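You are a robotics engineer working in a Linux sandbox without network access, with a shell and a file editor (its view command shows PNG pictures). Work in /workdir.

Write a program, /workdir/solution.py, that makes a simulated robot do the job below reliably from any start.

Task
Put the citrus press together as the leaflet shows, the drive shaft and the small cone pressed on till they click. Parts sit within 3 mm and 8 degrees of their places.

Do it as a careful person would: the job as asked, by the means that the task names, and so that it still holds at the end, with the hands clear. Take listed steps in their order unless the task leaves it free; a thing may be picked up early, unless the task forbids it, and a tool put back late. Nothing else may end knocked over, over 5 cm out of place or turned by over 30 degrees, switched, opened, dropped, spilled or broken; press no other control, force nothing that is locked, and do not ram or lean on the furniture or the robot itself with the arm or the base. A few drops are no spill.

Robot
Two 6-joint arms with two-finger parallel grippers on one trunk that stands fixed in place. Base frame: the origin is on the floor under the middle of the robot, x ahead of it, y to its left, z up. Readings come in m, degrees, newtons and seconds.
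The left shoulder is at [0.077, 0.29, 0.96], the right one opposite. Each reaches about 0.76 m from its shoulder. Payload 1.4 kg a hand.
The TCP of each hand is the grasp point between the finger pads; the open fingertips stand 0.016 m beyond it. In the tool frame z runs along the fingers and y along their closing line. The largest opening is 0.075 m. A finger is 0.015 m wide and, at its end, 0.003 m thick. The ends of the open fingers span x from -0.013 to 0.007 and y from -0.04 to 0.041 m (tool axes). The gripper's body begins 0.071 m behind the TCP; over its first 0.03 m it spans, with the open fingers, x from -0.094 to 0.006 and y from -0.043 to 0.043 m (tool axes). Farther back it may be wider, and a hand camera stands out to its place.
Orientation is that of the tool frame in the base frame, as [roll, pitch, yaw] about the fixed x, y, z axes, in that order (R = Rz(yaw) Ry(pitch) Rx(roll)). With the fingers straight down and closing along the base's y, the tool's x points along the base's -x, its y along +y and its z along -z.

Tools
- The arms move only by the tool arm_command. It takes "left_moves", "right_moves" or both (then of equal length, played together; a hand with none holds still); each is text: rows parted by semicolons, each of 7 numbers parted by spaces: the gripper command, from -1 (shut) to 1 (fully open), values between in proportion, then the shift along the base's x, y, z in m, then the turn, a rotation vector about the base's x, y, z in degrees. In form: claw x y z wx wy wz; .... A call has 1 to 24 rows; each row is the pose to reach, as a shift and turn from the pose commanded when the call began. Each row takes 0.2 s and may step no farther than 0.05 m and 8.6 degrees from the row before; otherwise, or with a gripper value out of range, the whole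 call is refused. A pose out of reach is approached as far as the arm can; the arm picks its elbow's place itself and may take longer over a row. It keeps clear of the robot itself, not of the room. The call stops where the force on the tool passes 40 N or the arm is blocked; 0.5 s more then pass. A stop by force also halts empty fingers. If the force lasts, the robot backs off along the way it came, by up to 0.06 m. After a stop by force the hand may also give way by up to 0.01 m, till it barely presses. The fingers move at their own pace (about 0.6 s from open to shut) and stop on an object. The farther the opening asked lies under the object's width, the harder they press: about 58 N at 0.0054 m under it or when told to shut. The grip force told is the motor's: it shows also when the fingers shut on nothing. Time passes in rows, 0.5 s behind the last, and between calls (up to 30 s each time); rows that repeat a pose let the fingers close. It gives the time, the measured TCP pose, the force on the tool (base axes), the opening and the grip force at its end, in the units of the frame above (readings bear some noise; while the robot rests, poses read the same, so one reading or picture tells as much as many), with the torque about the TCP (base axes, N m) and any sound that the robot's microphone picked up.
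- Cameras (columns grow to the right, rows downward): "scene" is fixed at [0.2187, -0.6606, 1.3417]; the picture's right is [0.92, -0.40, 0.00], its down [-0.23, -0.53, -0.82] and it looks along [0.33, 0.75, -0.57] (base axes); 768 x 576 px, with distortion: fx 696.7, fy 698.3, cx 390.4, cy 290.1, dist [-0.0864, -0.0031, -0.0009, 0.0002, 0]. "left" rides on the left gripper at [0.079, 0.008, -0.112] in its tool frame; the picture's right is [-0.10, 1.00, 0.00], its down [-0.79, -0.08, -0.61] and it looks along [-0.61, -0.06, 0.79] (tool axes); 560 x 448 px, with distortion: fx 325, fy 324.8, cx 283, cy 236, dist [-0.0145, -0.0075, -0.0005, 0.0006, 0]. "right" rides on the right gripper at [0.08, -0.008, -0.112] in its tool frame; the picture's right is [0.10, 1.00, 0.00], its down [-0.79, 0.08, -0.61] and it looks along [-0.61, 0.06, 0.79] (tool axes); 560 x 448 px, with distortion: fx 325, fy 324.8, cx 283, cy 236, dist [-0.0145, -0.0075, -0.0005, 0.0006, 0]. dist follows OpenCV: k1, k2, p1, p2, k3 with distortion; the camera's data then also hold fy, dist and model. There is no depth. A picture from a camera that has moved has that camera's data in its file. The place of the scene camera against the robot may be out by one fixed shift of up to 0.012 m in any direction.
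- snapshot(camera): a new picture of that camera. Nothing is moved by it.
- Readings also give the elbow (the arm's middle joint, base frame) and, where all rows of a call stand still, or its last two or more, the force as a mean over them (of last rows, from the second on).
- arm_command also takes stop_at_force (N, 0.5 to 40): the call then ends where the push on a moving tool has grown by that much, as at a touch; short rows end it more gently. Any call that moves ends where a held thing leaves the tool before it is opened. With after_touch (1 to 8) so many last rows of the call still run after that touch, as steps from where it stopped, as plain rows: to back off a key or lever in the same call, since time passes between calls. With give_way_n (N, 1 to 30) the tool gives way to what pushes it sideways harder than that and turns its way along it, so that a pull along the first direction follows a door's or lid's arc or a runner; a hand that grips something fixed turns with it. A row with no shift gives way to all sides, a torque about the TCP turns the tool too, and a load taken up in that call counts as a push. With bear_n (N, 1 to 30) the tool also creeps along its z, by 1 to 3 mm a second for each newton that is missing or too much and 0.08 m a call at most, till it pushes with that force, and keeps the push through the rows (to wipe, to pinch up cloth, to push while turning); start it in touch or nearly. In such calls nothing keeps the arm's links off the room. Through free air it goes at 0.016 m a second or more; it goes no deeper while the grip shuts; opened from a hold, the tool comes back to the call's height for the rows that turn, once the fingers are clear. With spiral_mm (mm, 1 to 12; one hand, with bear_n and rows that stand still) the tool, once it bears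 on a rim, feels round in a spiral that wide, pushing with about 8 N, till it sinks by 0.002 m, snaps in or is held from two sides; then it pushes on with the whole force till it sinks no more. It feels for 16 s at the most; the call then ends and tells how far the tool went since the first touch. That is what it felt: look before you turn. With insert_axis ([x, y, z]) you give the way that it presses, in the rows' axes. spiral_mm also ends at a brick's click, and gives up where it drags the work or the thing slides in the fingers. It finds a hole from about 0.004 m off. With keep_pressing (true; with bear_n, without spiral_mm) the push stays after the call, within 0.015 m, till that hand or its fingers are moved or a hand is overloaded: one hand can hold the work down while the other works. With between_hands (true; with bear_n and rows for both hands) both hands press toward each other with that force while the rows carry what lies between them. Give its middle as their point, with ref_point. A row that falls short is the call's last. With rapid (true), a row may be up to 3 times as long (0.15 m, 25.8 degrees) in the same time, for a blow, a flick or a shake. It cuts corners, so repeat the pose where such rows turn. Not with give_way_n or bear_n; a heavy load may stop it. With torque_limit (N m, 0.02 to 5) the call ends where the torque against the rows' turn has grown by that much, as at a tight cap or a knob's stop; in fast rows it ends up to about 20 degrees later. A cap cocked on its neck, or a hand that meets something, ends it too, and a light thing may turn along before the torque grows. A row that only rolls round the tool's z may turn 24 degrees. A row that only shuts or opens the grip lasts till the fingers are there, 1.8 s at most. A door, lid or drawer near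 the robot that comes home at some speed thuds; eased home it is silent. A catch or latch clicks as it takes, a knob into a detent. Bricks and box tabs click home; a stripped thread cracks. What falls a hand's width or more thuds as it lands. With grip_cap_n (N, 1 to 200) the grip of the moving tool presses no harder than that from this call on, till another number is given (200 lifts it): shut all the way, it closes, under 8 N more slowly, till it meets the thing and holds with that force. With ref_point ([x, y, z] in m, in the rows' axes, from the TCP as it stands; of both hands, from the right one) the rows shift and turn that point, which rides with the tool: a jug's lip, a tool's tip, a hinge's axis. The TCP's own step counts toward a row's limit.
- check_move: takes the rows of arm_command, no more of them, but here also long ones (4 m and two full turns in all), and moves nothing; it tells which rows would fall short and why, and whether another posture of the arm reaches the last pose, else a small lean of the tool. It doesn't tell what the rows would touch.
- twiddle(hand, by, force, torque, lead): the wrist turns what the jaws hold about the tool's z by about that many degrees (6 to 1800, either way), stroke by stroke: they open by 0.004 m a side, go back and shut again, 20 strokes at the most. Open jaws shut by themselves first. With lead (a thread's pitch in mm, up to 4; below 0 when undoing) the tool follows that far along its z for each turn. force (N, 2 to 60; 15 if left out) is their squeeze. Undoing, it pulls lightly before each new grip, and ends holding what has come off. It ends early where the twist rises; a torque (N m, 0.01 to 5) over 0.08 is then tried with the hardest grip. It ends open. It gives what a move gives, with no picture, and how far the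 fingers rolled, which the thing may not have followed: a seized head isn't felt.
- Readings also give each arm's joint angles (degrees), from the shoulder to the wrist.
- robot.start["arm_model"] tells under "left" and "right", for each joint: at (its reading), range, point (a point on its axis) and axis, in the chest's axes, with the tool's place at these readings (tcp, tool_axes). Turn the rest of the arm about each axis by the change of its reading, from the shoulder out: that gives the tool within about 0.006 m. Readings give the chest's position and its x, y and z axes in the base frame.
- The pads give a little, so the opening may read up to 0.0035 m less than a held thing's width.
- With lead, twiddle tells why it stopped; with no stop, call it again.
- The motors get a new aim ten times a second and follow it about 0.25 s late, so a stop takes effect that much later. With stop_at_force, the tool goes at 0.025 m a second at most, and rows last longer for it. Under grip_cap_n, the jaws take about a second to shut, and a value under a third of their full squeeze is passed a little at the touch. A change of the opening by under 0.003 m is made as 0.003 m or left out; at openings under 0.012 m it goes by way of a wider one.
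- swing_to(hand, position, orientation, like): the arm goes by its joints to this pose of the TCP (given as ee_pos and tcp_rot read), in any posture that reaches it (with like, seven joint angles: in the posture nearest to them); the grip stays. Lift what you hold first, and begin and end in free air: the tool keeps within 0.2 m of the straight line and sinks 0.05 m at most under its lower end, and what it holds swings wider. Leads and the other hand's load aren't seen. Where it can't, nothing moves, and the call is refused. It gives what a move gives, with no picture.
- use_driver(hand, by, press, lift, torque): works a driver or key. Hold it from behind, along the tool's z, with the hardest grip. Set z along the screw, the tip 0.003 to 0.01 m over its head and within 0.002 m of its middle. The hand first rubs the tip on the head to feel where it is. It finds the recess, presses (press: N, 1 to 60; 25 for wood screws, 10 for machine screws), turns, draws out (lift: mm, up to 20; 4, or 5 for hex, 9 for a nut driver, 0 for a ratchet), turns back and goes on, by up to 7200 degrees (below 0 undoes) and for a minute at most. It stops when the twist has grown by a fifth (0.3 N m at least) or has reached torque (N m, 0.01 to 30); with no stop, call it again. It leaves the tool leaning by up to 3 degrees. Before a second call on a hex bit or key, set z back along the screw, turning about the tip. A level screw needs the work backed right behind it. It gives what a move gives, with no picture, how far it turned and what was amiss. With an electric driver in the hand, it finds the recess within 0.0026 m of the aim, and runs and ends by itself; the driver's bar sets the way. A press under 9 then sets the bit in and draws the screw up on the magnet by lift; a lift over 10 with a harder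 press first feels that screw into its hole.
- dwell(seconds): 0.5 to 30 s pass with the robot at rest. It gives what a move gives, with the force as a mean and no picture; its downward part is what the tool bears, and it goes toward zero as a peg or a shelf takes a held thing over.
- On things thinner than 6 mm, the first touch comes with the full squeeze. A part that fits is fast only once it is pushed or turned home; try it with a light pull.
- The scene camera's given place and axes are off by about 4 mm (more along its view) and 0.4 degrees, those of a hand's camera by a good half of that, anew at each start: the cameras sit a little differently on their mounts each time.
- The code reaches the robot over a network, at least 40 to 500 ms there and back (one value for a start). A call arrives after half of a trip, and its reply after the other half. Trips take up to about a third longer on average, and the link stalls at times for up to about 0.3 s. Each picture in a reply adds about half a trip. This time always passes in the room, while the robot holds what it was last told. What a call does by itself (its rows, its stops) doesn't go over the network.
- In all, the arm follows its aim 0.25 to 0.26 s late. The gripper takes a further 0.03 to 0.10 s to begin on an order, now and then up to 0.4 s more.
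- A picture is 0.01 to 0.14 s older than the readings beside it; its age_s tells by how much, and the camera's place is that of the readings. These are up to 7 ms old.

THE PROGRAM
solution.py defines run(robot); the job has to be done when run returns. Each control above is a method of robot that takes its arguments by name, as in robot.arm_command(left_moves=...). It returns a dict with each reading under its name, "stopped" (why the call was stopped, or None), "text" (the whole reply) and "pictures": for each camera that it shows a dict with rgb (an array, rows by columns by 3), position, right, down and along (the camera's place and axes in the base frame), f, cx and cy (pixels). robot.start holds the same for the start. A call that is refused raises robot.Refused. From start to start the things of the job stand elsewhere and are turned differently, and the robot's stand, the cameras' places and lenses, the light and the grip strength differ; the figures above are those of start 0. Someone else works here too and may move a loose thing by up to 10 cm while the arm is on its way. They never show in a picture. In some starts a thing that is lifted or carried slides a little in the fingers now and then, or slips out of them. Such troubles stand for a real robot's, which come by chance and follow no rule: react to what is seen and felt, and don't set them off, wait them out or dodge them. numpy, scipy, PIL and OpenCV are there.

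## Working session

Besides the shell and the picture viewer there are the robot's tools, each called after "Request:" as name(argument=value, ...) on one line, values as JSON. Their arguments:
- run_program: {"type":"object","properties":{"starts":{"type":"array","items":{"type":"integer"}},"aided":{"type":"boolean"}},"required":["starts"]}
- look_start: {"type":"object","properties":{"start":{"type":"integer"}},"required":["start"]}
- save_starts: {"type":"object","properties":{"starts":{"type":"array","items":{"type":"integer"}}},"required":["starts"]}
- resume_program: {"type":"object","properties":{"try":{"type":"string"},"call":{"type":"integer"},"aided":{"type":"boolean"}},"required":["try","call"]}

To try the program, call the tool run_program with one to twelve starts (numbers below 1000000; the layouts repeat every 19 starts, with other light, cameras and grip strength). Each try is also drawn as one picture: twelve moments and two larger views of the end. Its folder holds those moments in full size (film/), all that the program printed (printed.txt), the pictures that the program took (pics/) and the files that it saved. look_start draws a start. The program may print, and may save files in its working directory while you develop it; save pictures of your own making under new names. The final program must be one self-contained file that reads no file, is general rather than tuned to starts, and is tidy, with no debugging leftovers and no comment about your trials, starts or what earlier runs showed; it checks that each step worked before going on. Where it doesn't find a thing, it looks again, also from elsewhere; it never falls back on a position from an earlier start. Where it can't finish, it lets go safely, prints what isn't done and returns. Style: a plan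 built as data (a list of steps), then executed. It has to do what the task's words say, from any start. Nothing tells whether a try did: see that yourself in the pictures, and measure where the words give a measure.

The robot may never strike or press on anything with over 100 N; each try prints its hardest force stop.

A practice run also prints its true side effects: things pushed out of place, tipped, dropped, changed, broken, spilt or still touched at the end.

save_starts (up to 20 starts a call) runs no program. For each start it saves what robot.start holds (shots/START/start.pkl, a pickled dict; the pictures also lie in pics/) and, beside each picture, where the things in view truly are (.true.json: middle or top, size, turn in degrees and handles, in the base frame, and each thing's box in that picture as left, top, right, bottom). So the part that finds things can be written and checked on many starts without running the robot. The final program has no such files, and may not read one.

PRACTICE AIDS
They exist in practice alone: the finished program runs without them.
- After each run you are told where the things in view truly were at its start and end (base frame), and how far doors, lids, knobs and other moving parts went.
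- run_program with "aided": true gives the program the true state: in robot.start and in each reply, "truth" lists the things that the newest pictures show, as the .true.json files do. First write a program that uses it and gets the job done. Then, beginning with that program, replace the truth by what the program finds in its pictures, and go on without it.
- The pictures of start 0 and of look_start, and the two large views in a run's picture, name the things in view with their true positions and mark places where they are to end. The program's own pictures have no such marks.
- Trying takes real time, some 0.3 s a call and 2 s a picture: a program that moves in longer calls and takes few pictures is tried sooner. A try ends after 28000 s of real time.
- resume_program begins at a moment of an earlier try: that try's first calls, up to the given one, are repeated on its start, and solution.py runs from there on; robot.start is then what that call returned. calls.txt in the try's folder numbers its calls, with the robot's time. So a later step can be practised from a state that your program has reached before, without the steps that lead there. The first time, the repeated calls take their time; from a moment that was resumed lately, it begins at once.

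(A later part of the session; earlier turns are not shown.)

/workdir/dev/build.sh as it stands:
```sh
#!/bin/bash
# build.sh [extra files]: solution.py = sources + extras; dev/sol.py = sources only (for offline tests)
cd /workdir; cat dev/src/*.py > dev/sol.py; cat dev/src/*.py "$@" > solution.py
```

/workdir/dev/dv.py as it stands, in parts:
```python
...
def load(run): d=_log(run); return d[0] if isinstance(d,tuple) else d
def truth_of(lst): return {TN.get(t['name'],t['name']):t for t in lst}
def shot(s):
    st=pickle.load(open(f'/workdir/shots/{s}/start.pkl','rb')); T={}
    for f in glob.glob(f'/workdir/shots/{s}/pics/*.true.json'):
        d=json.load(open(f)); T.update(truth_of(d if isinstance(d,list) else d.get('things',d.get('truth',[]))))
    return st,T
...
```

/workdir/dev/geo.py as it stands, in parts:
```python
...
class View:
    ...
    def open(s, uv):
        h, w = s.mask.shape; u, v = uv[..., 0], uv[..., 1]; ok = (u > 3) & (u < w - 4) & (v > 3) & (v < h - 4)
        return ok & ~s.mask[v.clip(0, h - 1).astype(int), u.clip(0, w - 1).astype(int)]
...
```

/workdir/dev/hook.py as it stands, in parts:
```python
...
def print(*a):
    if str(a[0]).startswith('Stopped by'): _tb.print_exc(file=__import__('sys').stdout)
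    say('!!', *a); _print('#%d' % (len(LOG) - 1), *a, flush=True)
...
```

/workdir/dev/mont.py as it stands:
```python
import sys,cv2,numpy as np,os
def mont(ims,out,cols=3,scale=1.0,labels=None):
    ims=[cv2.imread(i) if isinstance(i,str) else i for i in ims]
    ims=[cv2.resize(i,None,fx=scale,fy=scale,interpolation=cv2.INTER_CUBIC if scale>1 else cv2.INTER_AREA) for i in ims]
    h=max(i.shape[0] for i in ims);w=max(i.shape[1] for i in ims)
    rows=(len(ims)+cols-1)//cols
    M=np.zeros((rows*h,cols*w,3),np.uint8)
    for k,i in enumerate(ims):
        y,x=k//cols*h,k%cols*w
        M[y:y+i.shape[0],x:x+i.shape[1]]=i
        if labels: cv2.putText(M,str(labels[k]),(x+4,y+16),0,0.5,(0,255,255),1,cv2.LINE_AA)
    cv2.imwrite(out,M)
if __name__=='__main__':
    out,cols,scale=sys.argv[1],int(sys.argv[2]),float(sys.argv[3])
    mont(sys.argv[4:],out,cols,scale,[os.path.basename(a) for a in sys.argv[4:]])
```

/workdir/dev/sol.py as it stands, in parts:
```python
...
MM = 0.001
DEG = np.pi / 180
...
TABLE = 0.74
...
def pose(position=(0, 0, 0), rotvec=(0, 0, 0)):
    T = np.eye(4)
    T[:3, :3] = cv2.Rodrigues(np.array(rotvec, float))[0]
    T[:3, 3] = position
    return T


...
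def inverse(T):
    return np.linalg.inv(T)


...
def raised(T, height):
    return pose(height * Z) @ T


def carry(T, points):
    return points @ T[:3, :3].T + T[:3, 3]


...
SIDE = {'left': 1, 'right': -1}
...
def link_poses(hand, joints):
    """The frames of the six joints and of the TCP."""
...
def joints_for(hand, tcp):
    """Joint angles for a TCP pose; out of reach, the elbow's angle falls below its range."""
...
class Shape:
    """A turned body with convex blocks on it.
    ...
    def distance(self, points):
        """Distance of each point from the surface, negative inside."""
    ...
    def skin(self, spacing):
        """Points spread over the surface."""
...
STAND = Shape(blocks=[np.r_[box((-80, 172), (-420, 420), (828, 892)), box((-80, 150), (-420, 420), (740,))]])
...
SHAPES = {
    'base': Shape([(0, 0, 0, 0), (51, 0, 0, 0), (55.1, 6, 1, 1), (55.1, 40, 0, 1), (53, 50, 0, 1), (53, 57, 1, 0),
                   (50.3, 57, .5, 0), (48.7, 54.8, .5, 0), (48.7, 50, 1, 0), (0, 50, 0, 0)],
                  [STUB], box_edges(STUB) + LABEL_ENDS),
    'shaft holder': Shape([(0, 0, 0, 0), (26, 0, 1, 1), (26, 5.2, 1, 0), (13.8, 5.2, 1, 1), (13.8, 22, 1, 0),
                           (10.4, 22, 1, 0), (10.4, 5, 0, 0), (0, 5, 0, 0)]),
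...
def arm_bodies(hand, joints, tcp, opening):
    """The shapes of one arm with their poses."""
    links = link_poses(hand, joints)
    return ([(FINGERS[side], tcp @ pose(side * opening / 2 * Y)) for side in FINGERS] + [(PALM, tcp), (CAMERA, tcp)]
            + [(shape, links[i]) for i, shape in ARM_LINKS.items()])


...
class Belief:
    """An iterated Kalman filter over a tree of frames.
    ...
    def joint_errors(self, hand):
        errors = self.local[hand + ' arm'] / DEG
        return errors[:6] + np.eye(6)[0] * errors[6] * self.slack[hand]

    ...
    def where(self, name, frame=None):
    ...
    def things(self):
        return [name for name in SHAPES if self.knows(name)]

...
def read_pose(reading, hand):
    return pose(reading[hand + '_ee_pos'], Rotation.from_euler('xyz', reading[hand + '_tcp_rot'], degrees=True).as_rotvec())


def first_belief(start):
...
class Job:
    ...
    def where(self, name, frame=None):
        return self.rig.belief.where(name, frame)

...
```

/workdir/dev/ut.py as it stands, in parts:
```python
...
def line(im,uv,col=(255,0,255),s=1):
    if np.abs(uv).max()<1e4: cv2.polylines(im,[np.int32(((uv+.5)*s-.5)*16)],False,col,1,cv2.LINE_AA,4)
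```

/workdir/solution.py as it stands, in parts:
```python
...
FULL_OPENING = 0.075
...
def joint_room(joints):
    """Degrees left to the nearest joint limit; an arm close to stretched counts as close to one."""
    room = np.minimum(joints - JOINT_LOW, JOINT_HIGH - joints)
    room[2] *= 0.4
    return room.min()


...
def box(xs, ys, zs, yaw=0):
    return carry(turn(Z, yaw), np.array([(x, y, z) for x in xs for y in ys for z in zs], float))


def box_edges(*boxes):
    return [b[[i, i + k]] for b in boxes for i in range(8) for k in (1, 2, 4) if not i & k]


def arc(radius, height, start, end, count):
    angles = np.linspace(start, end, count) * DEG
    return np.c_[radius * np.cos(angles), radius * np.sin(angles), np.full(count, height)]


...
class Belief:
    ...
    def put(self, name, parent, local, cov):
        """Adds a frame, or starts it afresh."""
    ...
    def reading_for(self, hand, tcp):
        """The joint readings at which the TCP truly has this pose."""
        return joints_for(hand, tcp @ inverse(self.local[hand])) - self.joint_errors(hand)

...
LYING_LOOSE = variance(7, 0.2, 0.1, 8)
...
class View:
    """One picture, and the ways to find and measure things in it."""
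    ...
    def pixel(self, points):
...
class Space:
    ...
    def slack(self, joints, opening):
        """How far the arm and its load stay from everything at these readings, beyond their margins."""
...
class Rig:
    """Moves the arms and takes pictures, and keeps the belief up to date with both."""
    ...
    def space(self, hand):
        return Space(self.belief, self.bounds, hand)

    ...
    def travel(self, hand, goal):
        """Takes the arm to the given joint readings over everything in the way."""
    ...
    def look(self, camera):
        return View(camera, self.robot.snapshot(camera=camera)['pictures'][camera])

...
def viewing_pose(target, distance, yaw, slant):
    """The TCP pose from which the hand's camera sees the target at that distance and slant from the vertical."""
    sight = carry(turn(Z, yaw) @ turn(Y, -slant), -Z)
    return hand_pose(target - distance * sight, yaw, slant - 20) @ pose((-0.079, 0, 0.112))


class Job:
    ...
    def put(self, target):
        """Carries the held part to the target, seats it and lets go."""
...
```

View /workdir/tmp/a.png

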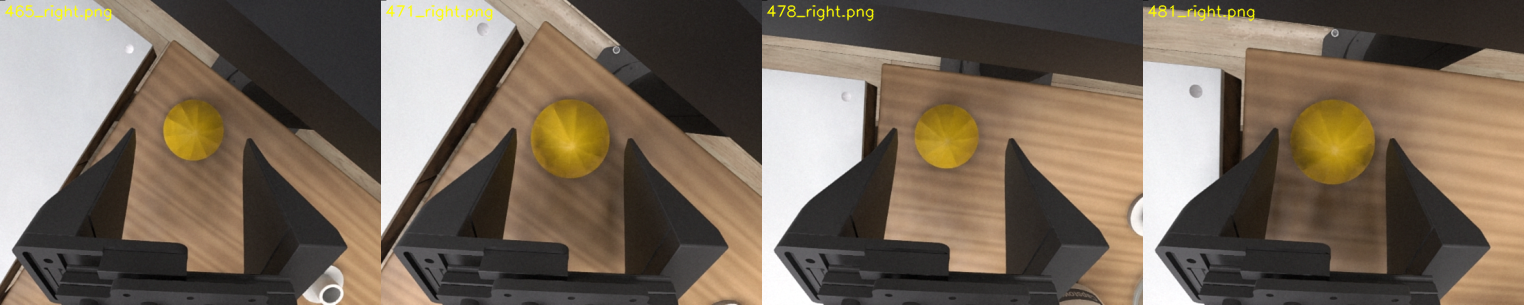

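```bash
cd /workdir && cat > tmp/blk.py <<'E'
import sys; sys.path.insert(0,'/workdir/dev')
from dv import *
p='/workdir/runs/022_start108/pics/'
def lens(k):
    j=json.load(open(p+k+'.json')); return pose(j['position'],Rotation.from_matrix(np.array([j['right'],j['down'],j['along']]).T).as_rotvec())
st,_=shot(0); mount=inverse(read_pose(st,'right'))@pose(st['pictures']['right']['position'],Rotation.from_matrix(np.array([st['pictures']['right'][k] for k in('right','down','along')]).T).as_rotvec())
press={'base':0,'jug':50,'strainer':94.6,'wiper':101.3,'small cone':128.3}
for k in ('471_right','481_right'):
  for dz in (0,-0.010):
    tcp=raised(lens(k)@inverse(mount),dz); q=joints_for('right',tcp); L=link_poses('right',q)
    print(k,dz,'tcp',tcp[:3,3],'q',q.round(1)); 
    if not dz: print('   joints at',[T[:3,3].round(3).tolist() for T in L[2:6]])
    for nm,(shape,T) in zip(['f1','f2','palm','cam','upper','fore','wrist'],arm_bodies('right',q,tcp,.073)):
        P=carry(T,shape.skin(.006))
        d={n:SHAPES[n].distance(carry(inverse(pose((.418,-.027,TABLE+h*MM),-88*DEG*Z)),P)).min()*1000 for n,h in press.items()}
        n=min(d,key=d.get); print('   ',nm,'press %.0f (%s)'%(d[n],n),'stand %.0f'%(STAND.distance(P).min()*1000),'zmin %.3f'%P[:,2].min())
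E
python tmp/blk.py
```

```text
471_right 0 tcp [ 0.2196 -0.1646  0.7711] q [ 36.8  38.2 115.8  49.4  86.4   3. ]
   joints at [[0.207, -0.19, 1.168], [0.336, -0.093, 0.974], [0.312, -0.111, 0.906], [0.312, -0.111, 0.906]]
    f1 press 77 (base) stand 29 zmin 0.757
    f2 press 68 (jug) stand 72 zmin 0.754
    palm press 50 (wiper) stand 35 zmin 0.789
    cam press 104 (wiper) stand 14 zmin 0.891
    upper press 198 (wiper) stand 12 zmin 0.904
    fore press 68 (wiper) stand 80 zmin 0.912
    wrist press 45 (wiper) stand 72 zmin 0.855
471_right -0.01 tcp [ 0.2196 -0.1646  0.7611] q [ 36.8  39.9 115.9  47.6  86.4   3. ]
    f1 press 76 (base) stand 31 zmin 0.747
    f2 press 68 (jug) stand 74 zmin 0.744
    palm press 45 (wiper) stand 36 zmin 0.779
    cam press 104 (wiper) stand 7 zmin 0.881
    upper press 196 (wiper) stand 12 zmin 0.904
    fore press 62 (wiper) stand 77 zmin 0.903
    wrist press 42 (wiper) stand 72 zmin 0.845
481_right 0 tcp [ 0.2205 -0.171   0.7627] q [ 25.1  37.2 121.3  43.4  78.2  20. ]
   joints at [[0.223, -0.224, 1.17], [0.355, -0.162, 0.964], [0.33, -0.174, 0.895], [0.33, -0.174, 0.895]]
    f1 press 64 (base) stand 51 zmin 0.749
    f2 press 102 (jug) stand 55 zmin 0.745
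    palm press 53 (jug) stand 65 zmin 0.778
    cam press 126 (jug) stand 12 zmin 0.882
    upper press 201 (wiper) stand 12 zmin 0.904
    fore press 69 (wiper) stand 91 zmin 0.906
    wrist press 52 (jug) stand 91 zmin 0.845
481_right -0.01 tcp [ 0.2205 -0.171   0.7527] q [ 25.1  39.1 121.3  41.5  78.2  20. ]
    f1 press 63 (base) stand 54 zmin 0.739
    f2 press 102 (jug) stand 57 zmin 0.735
    palm press 51 (jug) stand 66 zmin 0.768
    cam press 126 (jug) stand 8 zmin 0.872
    upper press 200 (wiper) stand 12 zmin 0.904
    fore press 61 (wiper) stand 91 zmin 0.898
    wrist press 48 (jug) stand 91 zmin 0.835
```

```bash
cd /workdir && cp solution.py dev/final_v9.py && cat > tmp/probe.py <<'E'

def run(robot):
    print(robot.start['text'])
    start = dict(robot.start); start['pictures'] = {c: robot.snapshot(camera=c)['pictures'][c] for c in ('scene', 'left', 'right')}
    class R:
        Refused = robot.Refused
        def __getattr__(s, n): return getattr(robot, n)
    r = R(); r.start = start
    rig = Rig(r); rig.bounds = 0.17, 0.53, -0.23, 0.2
    rig.belief.put('base', None, pose((0.418, -0.027, TABLE)), LYING_LOOSE); rig.belief.put('dust cover', 'base', pose(0.11 * Z), LYING_LOOSE)
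    for target, opts in (((0.18, -0.19, 0.89), product((0.3, 0.36), (95, 88, 80, 105), (72, 64, 56))), ((0.34, -0.09, 0.9), product((0.3, 0.36), (60, 70, 50), (72, 64, 56)))):
        for distance, yaw, slant in opts:
            joints = rig.belief.reading_for('left', viewing_pose(np.array(target), distance, -yaw, slant))
            if joint_room(joints) > 3 and rig.space('left').slack(joints, FULL_OPENING) > 12 * MM:
                print(distance, yaw, slant); rig.travel('left', joints); rig.look('left'); break
E
dev/build.sh tmp/probe.py
```

```text
(no output)
```

Request:
resume_program(try="022_start108", call=425)

```text
start 108: the program ran to its end; ended at 720 s after 7 calls; force stops 0; side effects: press strainer is still touched; picture: runs/023_start108/film.png
truly, at the start (base frame, m): citrus press base middle [0.417, -0.027, 0.772], turned -88.0 degrees; seal ring middle [0.326, -0.032, 0.745], turned -168.0 degrees; juice jug middle [0.479, 0.13, 0.766], turned 50.0 degrees; pulp strainer middle [0.467, -0.178, 0.752], turned 91.0 degrees; pulp wiper middle [0.274, 0.16, 0.753], turned -5.0 degrees; large cone middle [0.219, -0.178, 0.765], turned 81.0 degrees; dust cover middle [0.346, -0.16, 0.787], turned -91.0 degrees; drive shaft middle [0.278, 0.053, 0.79], turned -63.0 degrees; small cone middle [0.232, -0.031, 0.759], turned 98.0 degrees; shaft holder middle [0.278, 0.053, 0.751], turned -63.0 degrees; clear dome middle [0.435, 0.305, 0.782], turned -90.0 degrees; green jar lid middle [0.265, 0.38, 0.746], turned -90.0 degrees; leaflet middle [0.619, -0.015, 0.885], turned -90.0 degrees; red jar lid middle [0.265, 0.47, 0.746], turned -90.0 degrees; yoghurt maker middle [0.43, 0.525, 0.766], turned -90.0 degrees
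truly, at the end (base frame, m): citrus press base middle [0.418, -0.027, 0.772], turned -88.0 degrees; seal ring middle [0.418, -0.026, 0.795], turned -169.0 degrees; juice jug middle [0.418, -0.033, 0.816], turned -88.0 degrees; pulp strainer middle [0.419, -0.026, 0.847], turned 107.0 degrees; pulp wiper middle [0.418, -0.027, 0.855], turned -88.0 degrees; large cone middle [0.219, -0.178, 0.765], turned 81.0 degrees; dust cover middle [0.373, 0.107, 0.787], turned -61.0 degrees; drive shaft middle [0.418, -0.027, 0.836], turned -89.0 degrees; small cone middle [0.418, -0.027, 0.887], turned 93.0 degrees; shaft holder middle [0.276, 0.051, 0.751], turned -64.0 degrees; clear dome middle [0.435, 0.305, 0.782], turned -90.0 degrees; leaflet middle [0.619, -0.015, 0.885], turned -90.0 degrees; green jar lid middle [0.265, 0.38, 0.746], turned -90.0 degrees
t: 710.1
left_ee_pos: [0.2497, 0.4517, 0.968]
left_tcp_rot: [179.7, 10.0, -150.1]
left_wrist_force: [0.0, -0.3, 0.4]
left_ft_torque: [-0.01, -0.04, -0.01]
left_grip_width: 0.0371
left_gripper_force: 0.0
left_joint angles: [-38.0, -6.0, 0.0, 112.1, 64.0, 88.9, -7.9]
left_elbow: [0.0539, 0.2951, 1.2229]
right_ee_pos: [0.2152, -0.1654, 0.7738]
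right_tcp_rot: [178.0, -24.3, -146.4]
right_wrist_force: [-1.6, -1.3, 3.2]
right_ft_torque: [-0.1, 0.07, 0.02]
right_grip_width: 0.0731
right_gripper_force: 0.0
right_joint angles: [37.3, 37.8, 0.0, 116.2, 50.1, 86.5, 3.4]
right_elbow: [0.2051, -0.19, 1.1691]
right joints allow a turn about the tool's z of: [120.0, -60.0]
the right forearm leant on something, up to 43 N
chest position: [-0.0001, -0.0001, 0.96]
chest axes: [[1.0, 0.0, 0.0001], [0.0, 1.0, 0.0001], [-0.0001, -0.0001, 1.0]]
hardest press of base, trunk or arm so far: 43 N
stops so far: 1
stopped in row 2 (right hand): the arm was blocked (forearm on something outside); the commanded pose is now the measured one
0.3 88 72
0.3 60 72
```

```bash
cd /workdir && cp dev/final_v9.py solution.py && ls runs/023_start108/pics/*.png && python dev/mont.py tmp/a.png 2 1.25 $(ls runs/023_start108/pics/*left.png | tail -2)
```

```text
runs/023_start108/pics/475_scene.png
runs/023_start108/pics/476_left.png
runs/023_start108/pics/477_right.png
runs/023_start108/pics/479_left.png
runs/023_start108/pics/481_left.png
```

View /workdir/tmp/a.png

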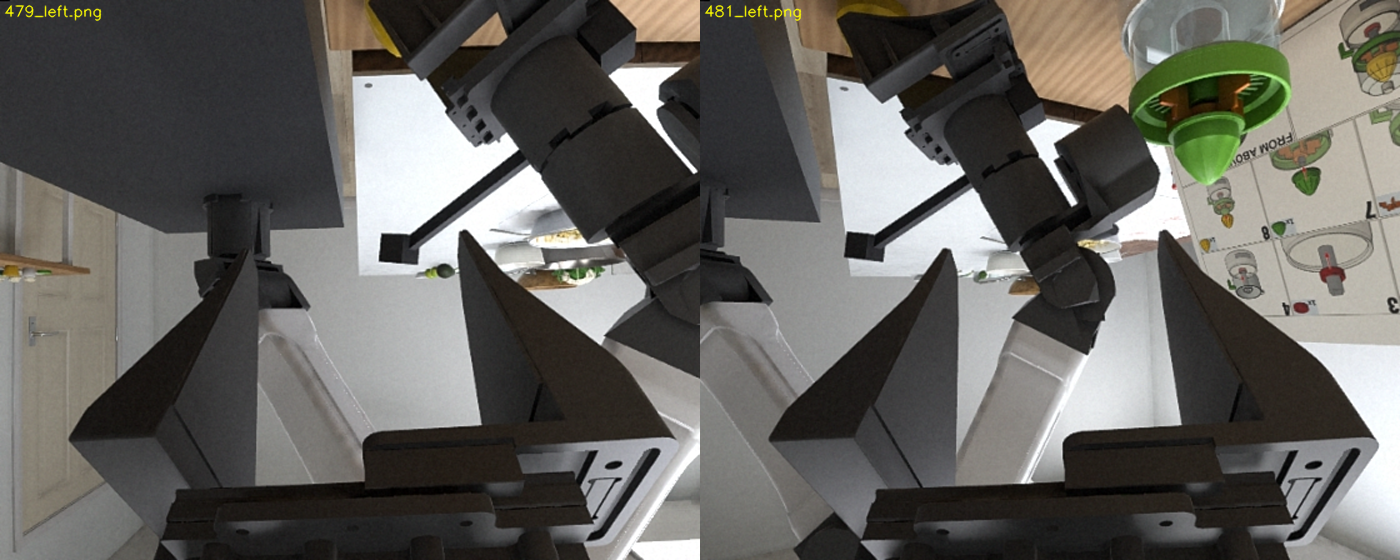

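```bash
cd /workdir && cmp solution.py dev/final_v9.py && echo restored; cat > tmp/wr.py <<'E'
import sys; sys.path.insert(0,'/workdir/dev')
from dv import *
p='/workdir/runs/023_start108/pics/'
def view(k):
    j=json.load(open(p+k+'.json')); j['rgb']=cv2.imread(p+k+'.png')[:,:,::-1]
    return View(k.split('_')[1],j),pose(j['position'],Rotation.from_matrix(np.array([j['right'],j['down'],j['along']]).T).as_rotvec())
q=np.array([37.3,37.8,116.2,50.1,86.5,3.4]); L=link_poses('right',q); ims=[]
extra=eval(sys.argv[1]) if len(sys.argv)>1 else []
for k in ('481_left','479_left','475_scene'):
    v,T=view(k); s=2 if 'left' in k else 1.55; im=cv2.resize(np.ascontiguousarray(v.data['rgb'][:,:,::-1]),None,fx=s,fy=s,interpolation=cv2.INTER_CUBIC)
    im=(255*(im/255)**.6).astype(np.uint8)
    def px(P): return (v.pixel(carry(inverse(T),P))+.5)*s
    def wire(b,F,c):
        for e in box_edges(b):
            a,d=px(carry(F,e*MM)); cv2.line(im,tuple(np.int32(a)),tuple(np.int32(d)),c,1,cv2.LINE_AA)
    wire(box((-45,45),(-40,40),(-110,35)),L[3],(0,255,255)); wire(box((-80,-8),(-36,36),(-205,-100)),L[6],(255,255,0)); wire(box((-94,8),(-52,52),(-100,-61)),L[6],(255,255,0))
    for b in extra: wire(box(*b),L[3],(255,0,255))
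    for F in L[2:]: cv2.circle(im,tuple(np.int32(px(F[None,:3,3])[0])),4,(0,0,255),-1)
    for P in px(carry(pose((.419,-.026,TABLE+.0946)),arc(50.8,23.7,0,360,60)*MM)): cv2.circle(im,tuple(np.int32(P)),1,(0,0,255),-1)
    ims.append(np.ascontiguousarray(im[::-1,::-1][300:,300:1100]) if 'left' in k else im[:596,400:1200])
mont([ims[0],ims[2]],'/workdir/tmp/a.png',2)
rim=carry(inverse(L[3])@pose((.419,-.026,TABLE+.0946)),arc(50.8,23.7,0,360,73)*MM)*1000
print('strainer rim in wrist link frame, nearest:',rim[np.argsort(np.linalg.norm(rim-(0,0,-74),axis=1))[:5]].round(0))
E
python tmp/wr.py
```

```text
restored
strainer rim in wrist link frame, nearest: [[100.   2. -83.]
 [100.  -2. -83.]
 [101.   7. -83.]
 [101.  -6. -83.]
 [101.  11. -82.]]
```

View /workdir/tmp/a.png

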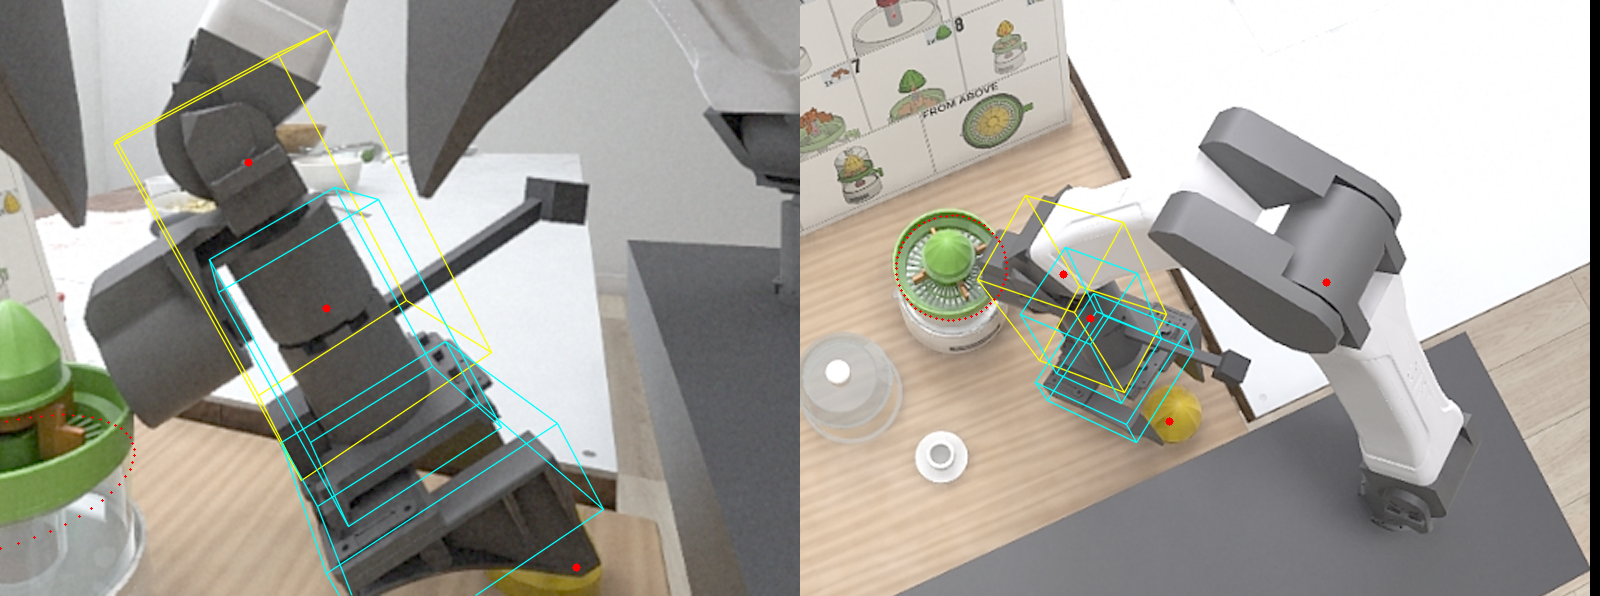

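```bash
cd /workdir; grep -l "leant\|hardest press" runs/*/detail.txt runs/*/printed.txt; grep -h "leant" runs/*/detail.txt | cut -c1-250 | head; cat > tmp/mo.py <<'E'
import sys,os; sys.path.insert(0,'/workdir/dev')
from dv import *
MOTOR=Shape(blocks=[box((40,105),(-32,32),(-106,-35))]); SK=MOTOR.skin(.012)
for p in sorted(glob.glob('/workdir/runs/01[789]_*')+glob.glob('/workdir/runs/020_*')):
    run=os.path.basename(p); d=pickle.load(open(p+'/log.pkl','rb')); L,V=d; s=int(run.split('start')[1])
    dome=truth_of(sum([ (lambda d: d if isinstance(d,list) else d.get('things',d.get('truth',[])))(json.load(open(f))) for f in glob.glob(f'/workdir/shots/{s%19}/pics/*.true.json')],[]))['yoghurt dome']['centre'][0]
    k=0; b=None; best=(1,); bl=(1,)
    for i,(n,kw,o) in enumerate(L):
        while k<len(V) and V[k][0]<=i: b=Belief(); b.__dict__=V[k][4]; k+=1
        if n!='arm_command' or b is None: continue
        h='left' if 'left_moves' in kw else 'right'; q=joints_for(h,read_pose(o,h))+b.joint_errors(h)
        P=carry(link_poses(h,q)[3],SK)
        for t in b.things():
            if b.parent[t] not in SIDE:
                best=min(best,(SHAPES[t].distance(carry(inverse(b.where(t)),P)).min(),t,i))
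        bl=min(bl,(np.maximum(dome+.116+.268*(P[:,2]-TABLE)-P[:,0],P[:,2]-1.03).min(),i))
    if min(best[0],bl[0])<.03: print(run,'L%d'%(s%19),'thing %.0f %s #%d'%(best[0]*1000,*best[1:]),'leaflet %.0f #%d'%(bl[0]*1000,bl[1]),flush=True)
E
time python tmp/mo.py
```

```text
runs/023_start108/printed.txt
017_start22 L3 thing 61 drive shaft #156 leaflet 19 #199Traceback (most recent call last):
  File "/workdir/tmp/mo.py", line 6, in <module>
    dome=truth_of(sum([ (lambda d: d if isinstance(d,list) else d.get('things',d.get('truth',[])))(json.load(open(f))) for f in glob.glob(f'/workdir/shots/{s%19}/pics/*.true.json')],[]))['yoghurt dome']['centre'][0]
         ~~~~~~~~~~~~~~~~~~~~~~~~~~~~~~~~~~~~~~~~~~~~~~~~~~~~~~~~~~~~~~~~~~~~~~~~~~~~~~~~~~~~~~~~~~~~~~~~~~~~~~~~~~~~~~~~~~~~~~~~~~~~~~~~~~~~~~~~~~~~~~~~~~~~~~~~~~~~~~~~~~~~~~~~~~~~~~~~~^^^^^^^^^^^^^^^^
KeyError: 'yoghurt dome'

real	0m4.616s
user	0m4.556s
sys	0m0.244s
```

```bash
cd /workdir && cat > tmp/wr2.py <<'E'
import sys; sys.path.insert(0,'/workdir/dev')
from dv import *
ims=[]
for s in (8,13,3,16):
    st,_=shot(s); b=first_belief(st); v=View('scene',st['pictures']['scene']); T=b.where('scene lens')
    im=(255*(np.ascontiguousarray(v.data['rgb'][:,:,::-1])/255)**.65).astype(np.uint8)
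    def wire(bx,F,c):
        for e in box_edges(bx):
            P=carry(inverse(T)@F,e*MM)
            if P[:,2].min()>.05: a,d=v.pixel(P); cv2.line(im,tuple(np.int32(a)),tuple(np.int32(d)),c,1,cv2.LINE_AA)
    for h in SIDE:
        L=link_poses(h,b.joints[h])
        wire(box((-45,45),(-40,40),(-110,35)),L[3],(0,255,255)); wire(box((40,105),(-32,32),(-106,-35)),L[3],(255,0,255))
        wire(box((-40,280),(-40,40),(-10,100)),L[2],(0,255,0)); wire(box((-94,8),(-52,52),(-100,-61)),L[6],(255,255,0))
    ims.append(im)
mont(ims,'/workdir/tmp/a.png',2)
E
python tmp/wr2.py
```

```text
(no output)
```

View /workdir/tmp/a.png

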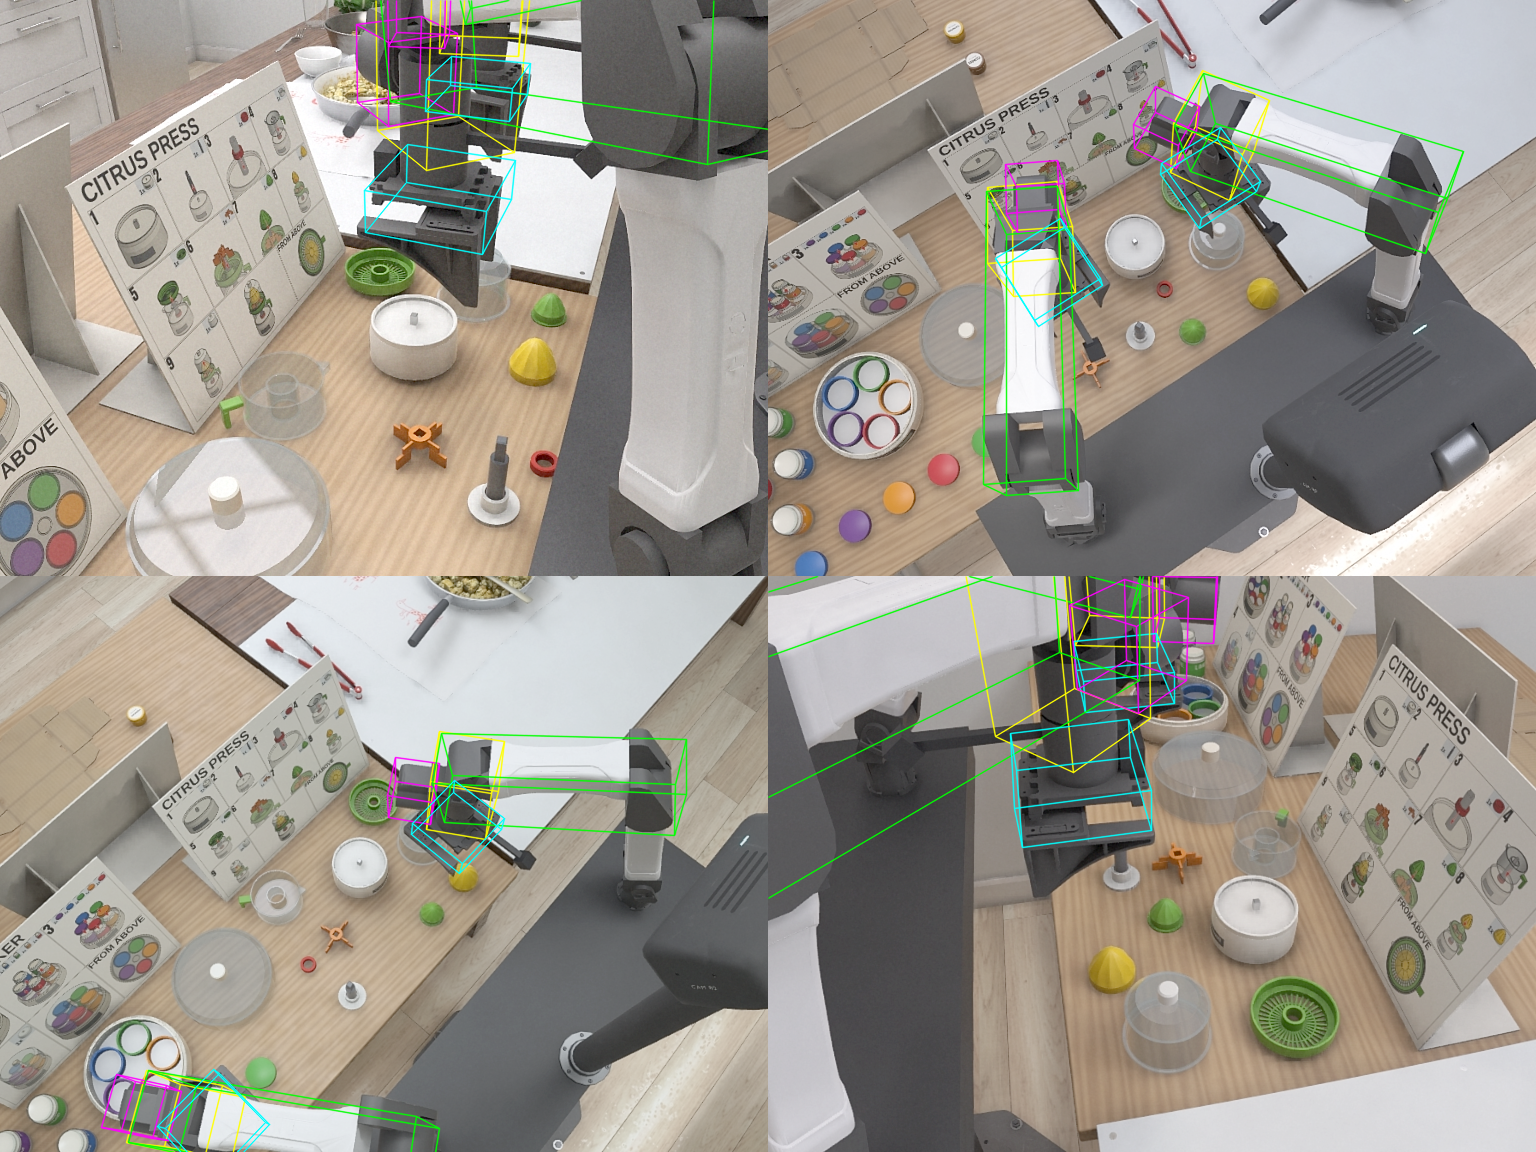

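```bash
cd /workdir && python - <<'E'
import re
s=open('tmp/mo.py').read()
s=re.sub(r"    dome=.*\n","    dome=round((shot(s%19)[1]['jug']['centre'][0]-.479)/.05)*.05+.435 if 'jug' in shot(s%19)[1] else .5\n",s)
open('tmp/mo.py','w').write(s)
E
time python tmp/mo.py; cat tmp/p1.py; ls tmp/*.py | tr '\n' ' '
```

```text
017_start22 L3 thing 61 drive shaft #156 leaflet 19 #199
017_start43 L5 thing 65 wiper #445 leaflet 27 #334
017_start46 L8 thing 27 wiper #239 leaflet 33 #165
017_start48 L10 thing 62 wiper #288 leaflet 19 #214
017_start56 L18 thing 42 drive shaft #200 leaflet 25 #244
017_start65 L8 thing 10 drive shaft #86 leaflet 29 #182
018_start60 L3 thing 65 drive shaft #146 leaflet 21 #190
018_start62 L5 thing 64 wiper #362 leaflet 25 #215
018_start64 L7 thing -2 strainer #469 leaflet 21 #281
018_start70 L13 thing -1 strainer #341 leaflet 24 #103
018_start71 L14 thing 13 dust cover #556 leaflet 37 #322
018_start72 L15 thing 52 dust cover #373 leaflet 22 #160
018_start74 L17 thing 64 wiper #288 leaflet 23 #70
018_start75 L18 thing 40 drive shaft #118 leaflet 20 #200
019_start79 L3 thing 62 drive shaft #122 leaflet 20 #167
019_start81 L5 thing 40 drive shaft #180 leaflet 26 #220
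019_start82 L6 thing 70 drive shaft #132 leaflet 29 #119
019_start83 L7 thing -1 strainer #326 leaflet 23 #132
019_start84 L8 thing 0 strainer #335 leaflet 26 #220
019_start86 L10 thing 40 drive shaft #234 leaflet 19 #358
020_start83 L7 thing -1 strainer #420 leaflet 22 #156
020_start86 L10 thing 61 wiper #277 leaflet 19 #173
020_start89 L13 thing -1 strainer #395 leaflet 38 #417
020_start90 L14 thing 10 dust cover #328 leaflet 37 #148
020_start91 L15 thing 51 dust cover #326 leaflet 19 #148
020_start93 L17 thing 64 wiper #268 leaflet 25 #57
020_start94 L18 thing 53 drive shaft #135 leaflet 23 #207
import sys; sys.path.insert(0,'dev')
from dv import *
class R: pass
for s in map(int,sys.argv[1:]):
    b,bounds=true_belief(s); out=[]; t0=time.time(); job=Job.__new__(Job); job.rig=R(); job.rig.belief=b; job.rig.bounds=bounds; job.done=[]
    b.put('drive shaft','shaft holder',pose(5*MM*Z),LYING_LOOSE)
    for st in PLAN:
        job.step=st; o=short(st.part)+':'
        for k in range(5):
            pr=b,bounds,st,job.site(job.seat()),not st.socket,[]
            m=next_move(*pr)
            if m.cost>2*AWKWARD: m=cheapest([m,*clearing_moves(*pr)])
            if m.cost==np.inf: o+='NONE'; break
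            p=m.step.part
            o+='%s%s%d/%d %.1f'%('' if m.step is st else '['+p+']',m.hand[0],heading(b.where(p)@m.grasp@turn(Y,180)),round(np.arctan2(-m.grasp[2,0],-m.grasp[2,2])/DEG),m.cost)
            if m.stop is None: break
            o+=' via(%d,%d,%d) '%(*(m.stop[:2,3]*1000),heading(m.stop)); b.put(p,None,m.stop,LYING_LOOSE)
        out.append(o); b.put(st.part,'base',pose(st.seat*MM*Z),LYING_LOOSE); job.done.append(st.part)
    print(s,'%.0fs'%(time.time()-t0),' | '.join(out),flush=True)
tmp/blk.py tmp/bm.py tmp/bv.py tmp/c.py tmp/c1.py tmp/c2.py tmp/col.py tmp/e1.py tmp/e2.py tmp/e3.py tmp/e4.py tmp/f.py tmp/f2.py tmp/f3.py tmp/f4.py tmp/g.py tmp/g2.py tmp/g3.py tmp/g4.py tmp/h.py tmp/h1.py tmp/hid.py tmp/hv.py tmp/j1.py tmp/j2.py tmp/j3.py tmp/jv.py tmp/k.py tmp/k1.py tmp/k2.py tmp/k3.py tmp/kp.py tmp/lv.py tmp/lv2.py tmp/lv3.py tmp/lv4.py tmp/m.py tmp/m1.py tmp/mo.py tmp/o.py tmp/o1.py tmp/p1.py tmp/p2.py tmp/pl.py tmp/probe.py tmp/r.py tmp/r1.py tmp/r2.py tmp/r3.py tmp/r4.py tmp/r5.py tmp/rv.py tmp/s.py tmp/s1.py tmp/sc.py tmp/sol_010.py tmp/sv0.py tmp/t1.py tmp/t2.py tmp/t3.py tmp/t4.py tmp/t5.py tmp/t6.py tmp/t7.py tmp/t8.py tmp/u1.py tmp/wr.py tmp/wr2.py tmp/zz.py 
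real	0m39.533s
user	0m38.349s
sys	0m0.904s
```

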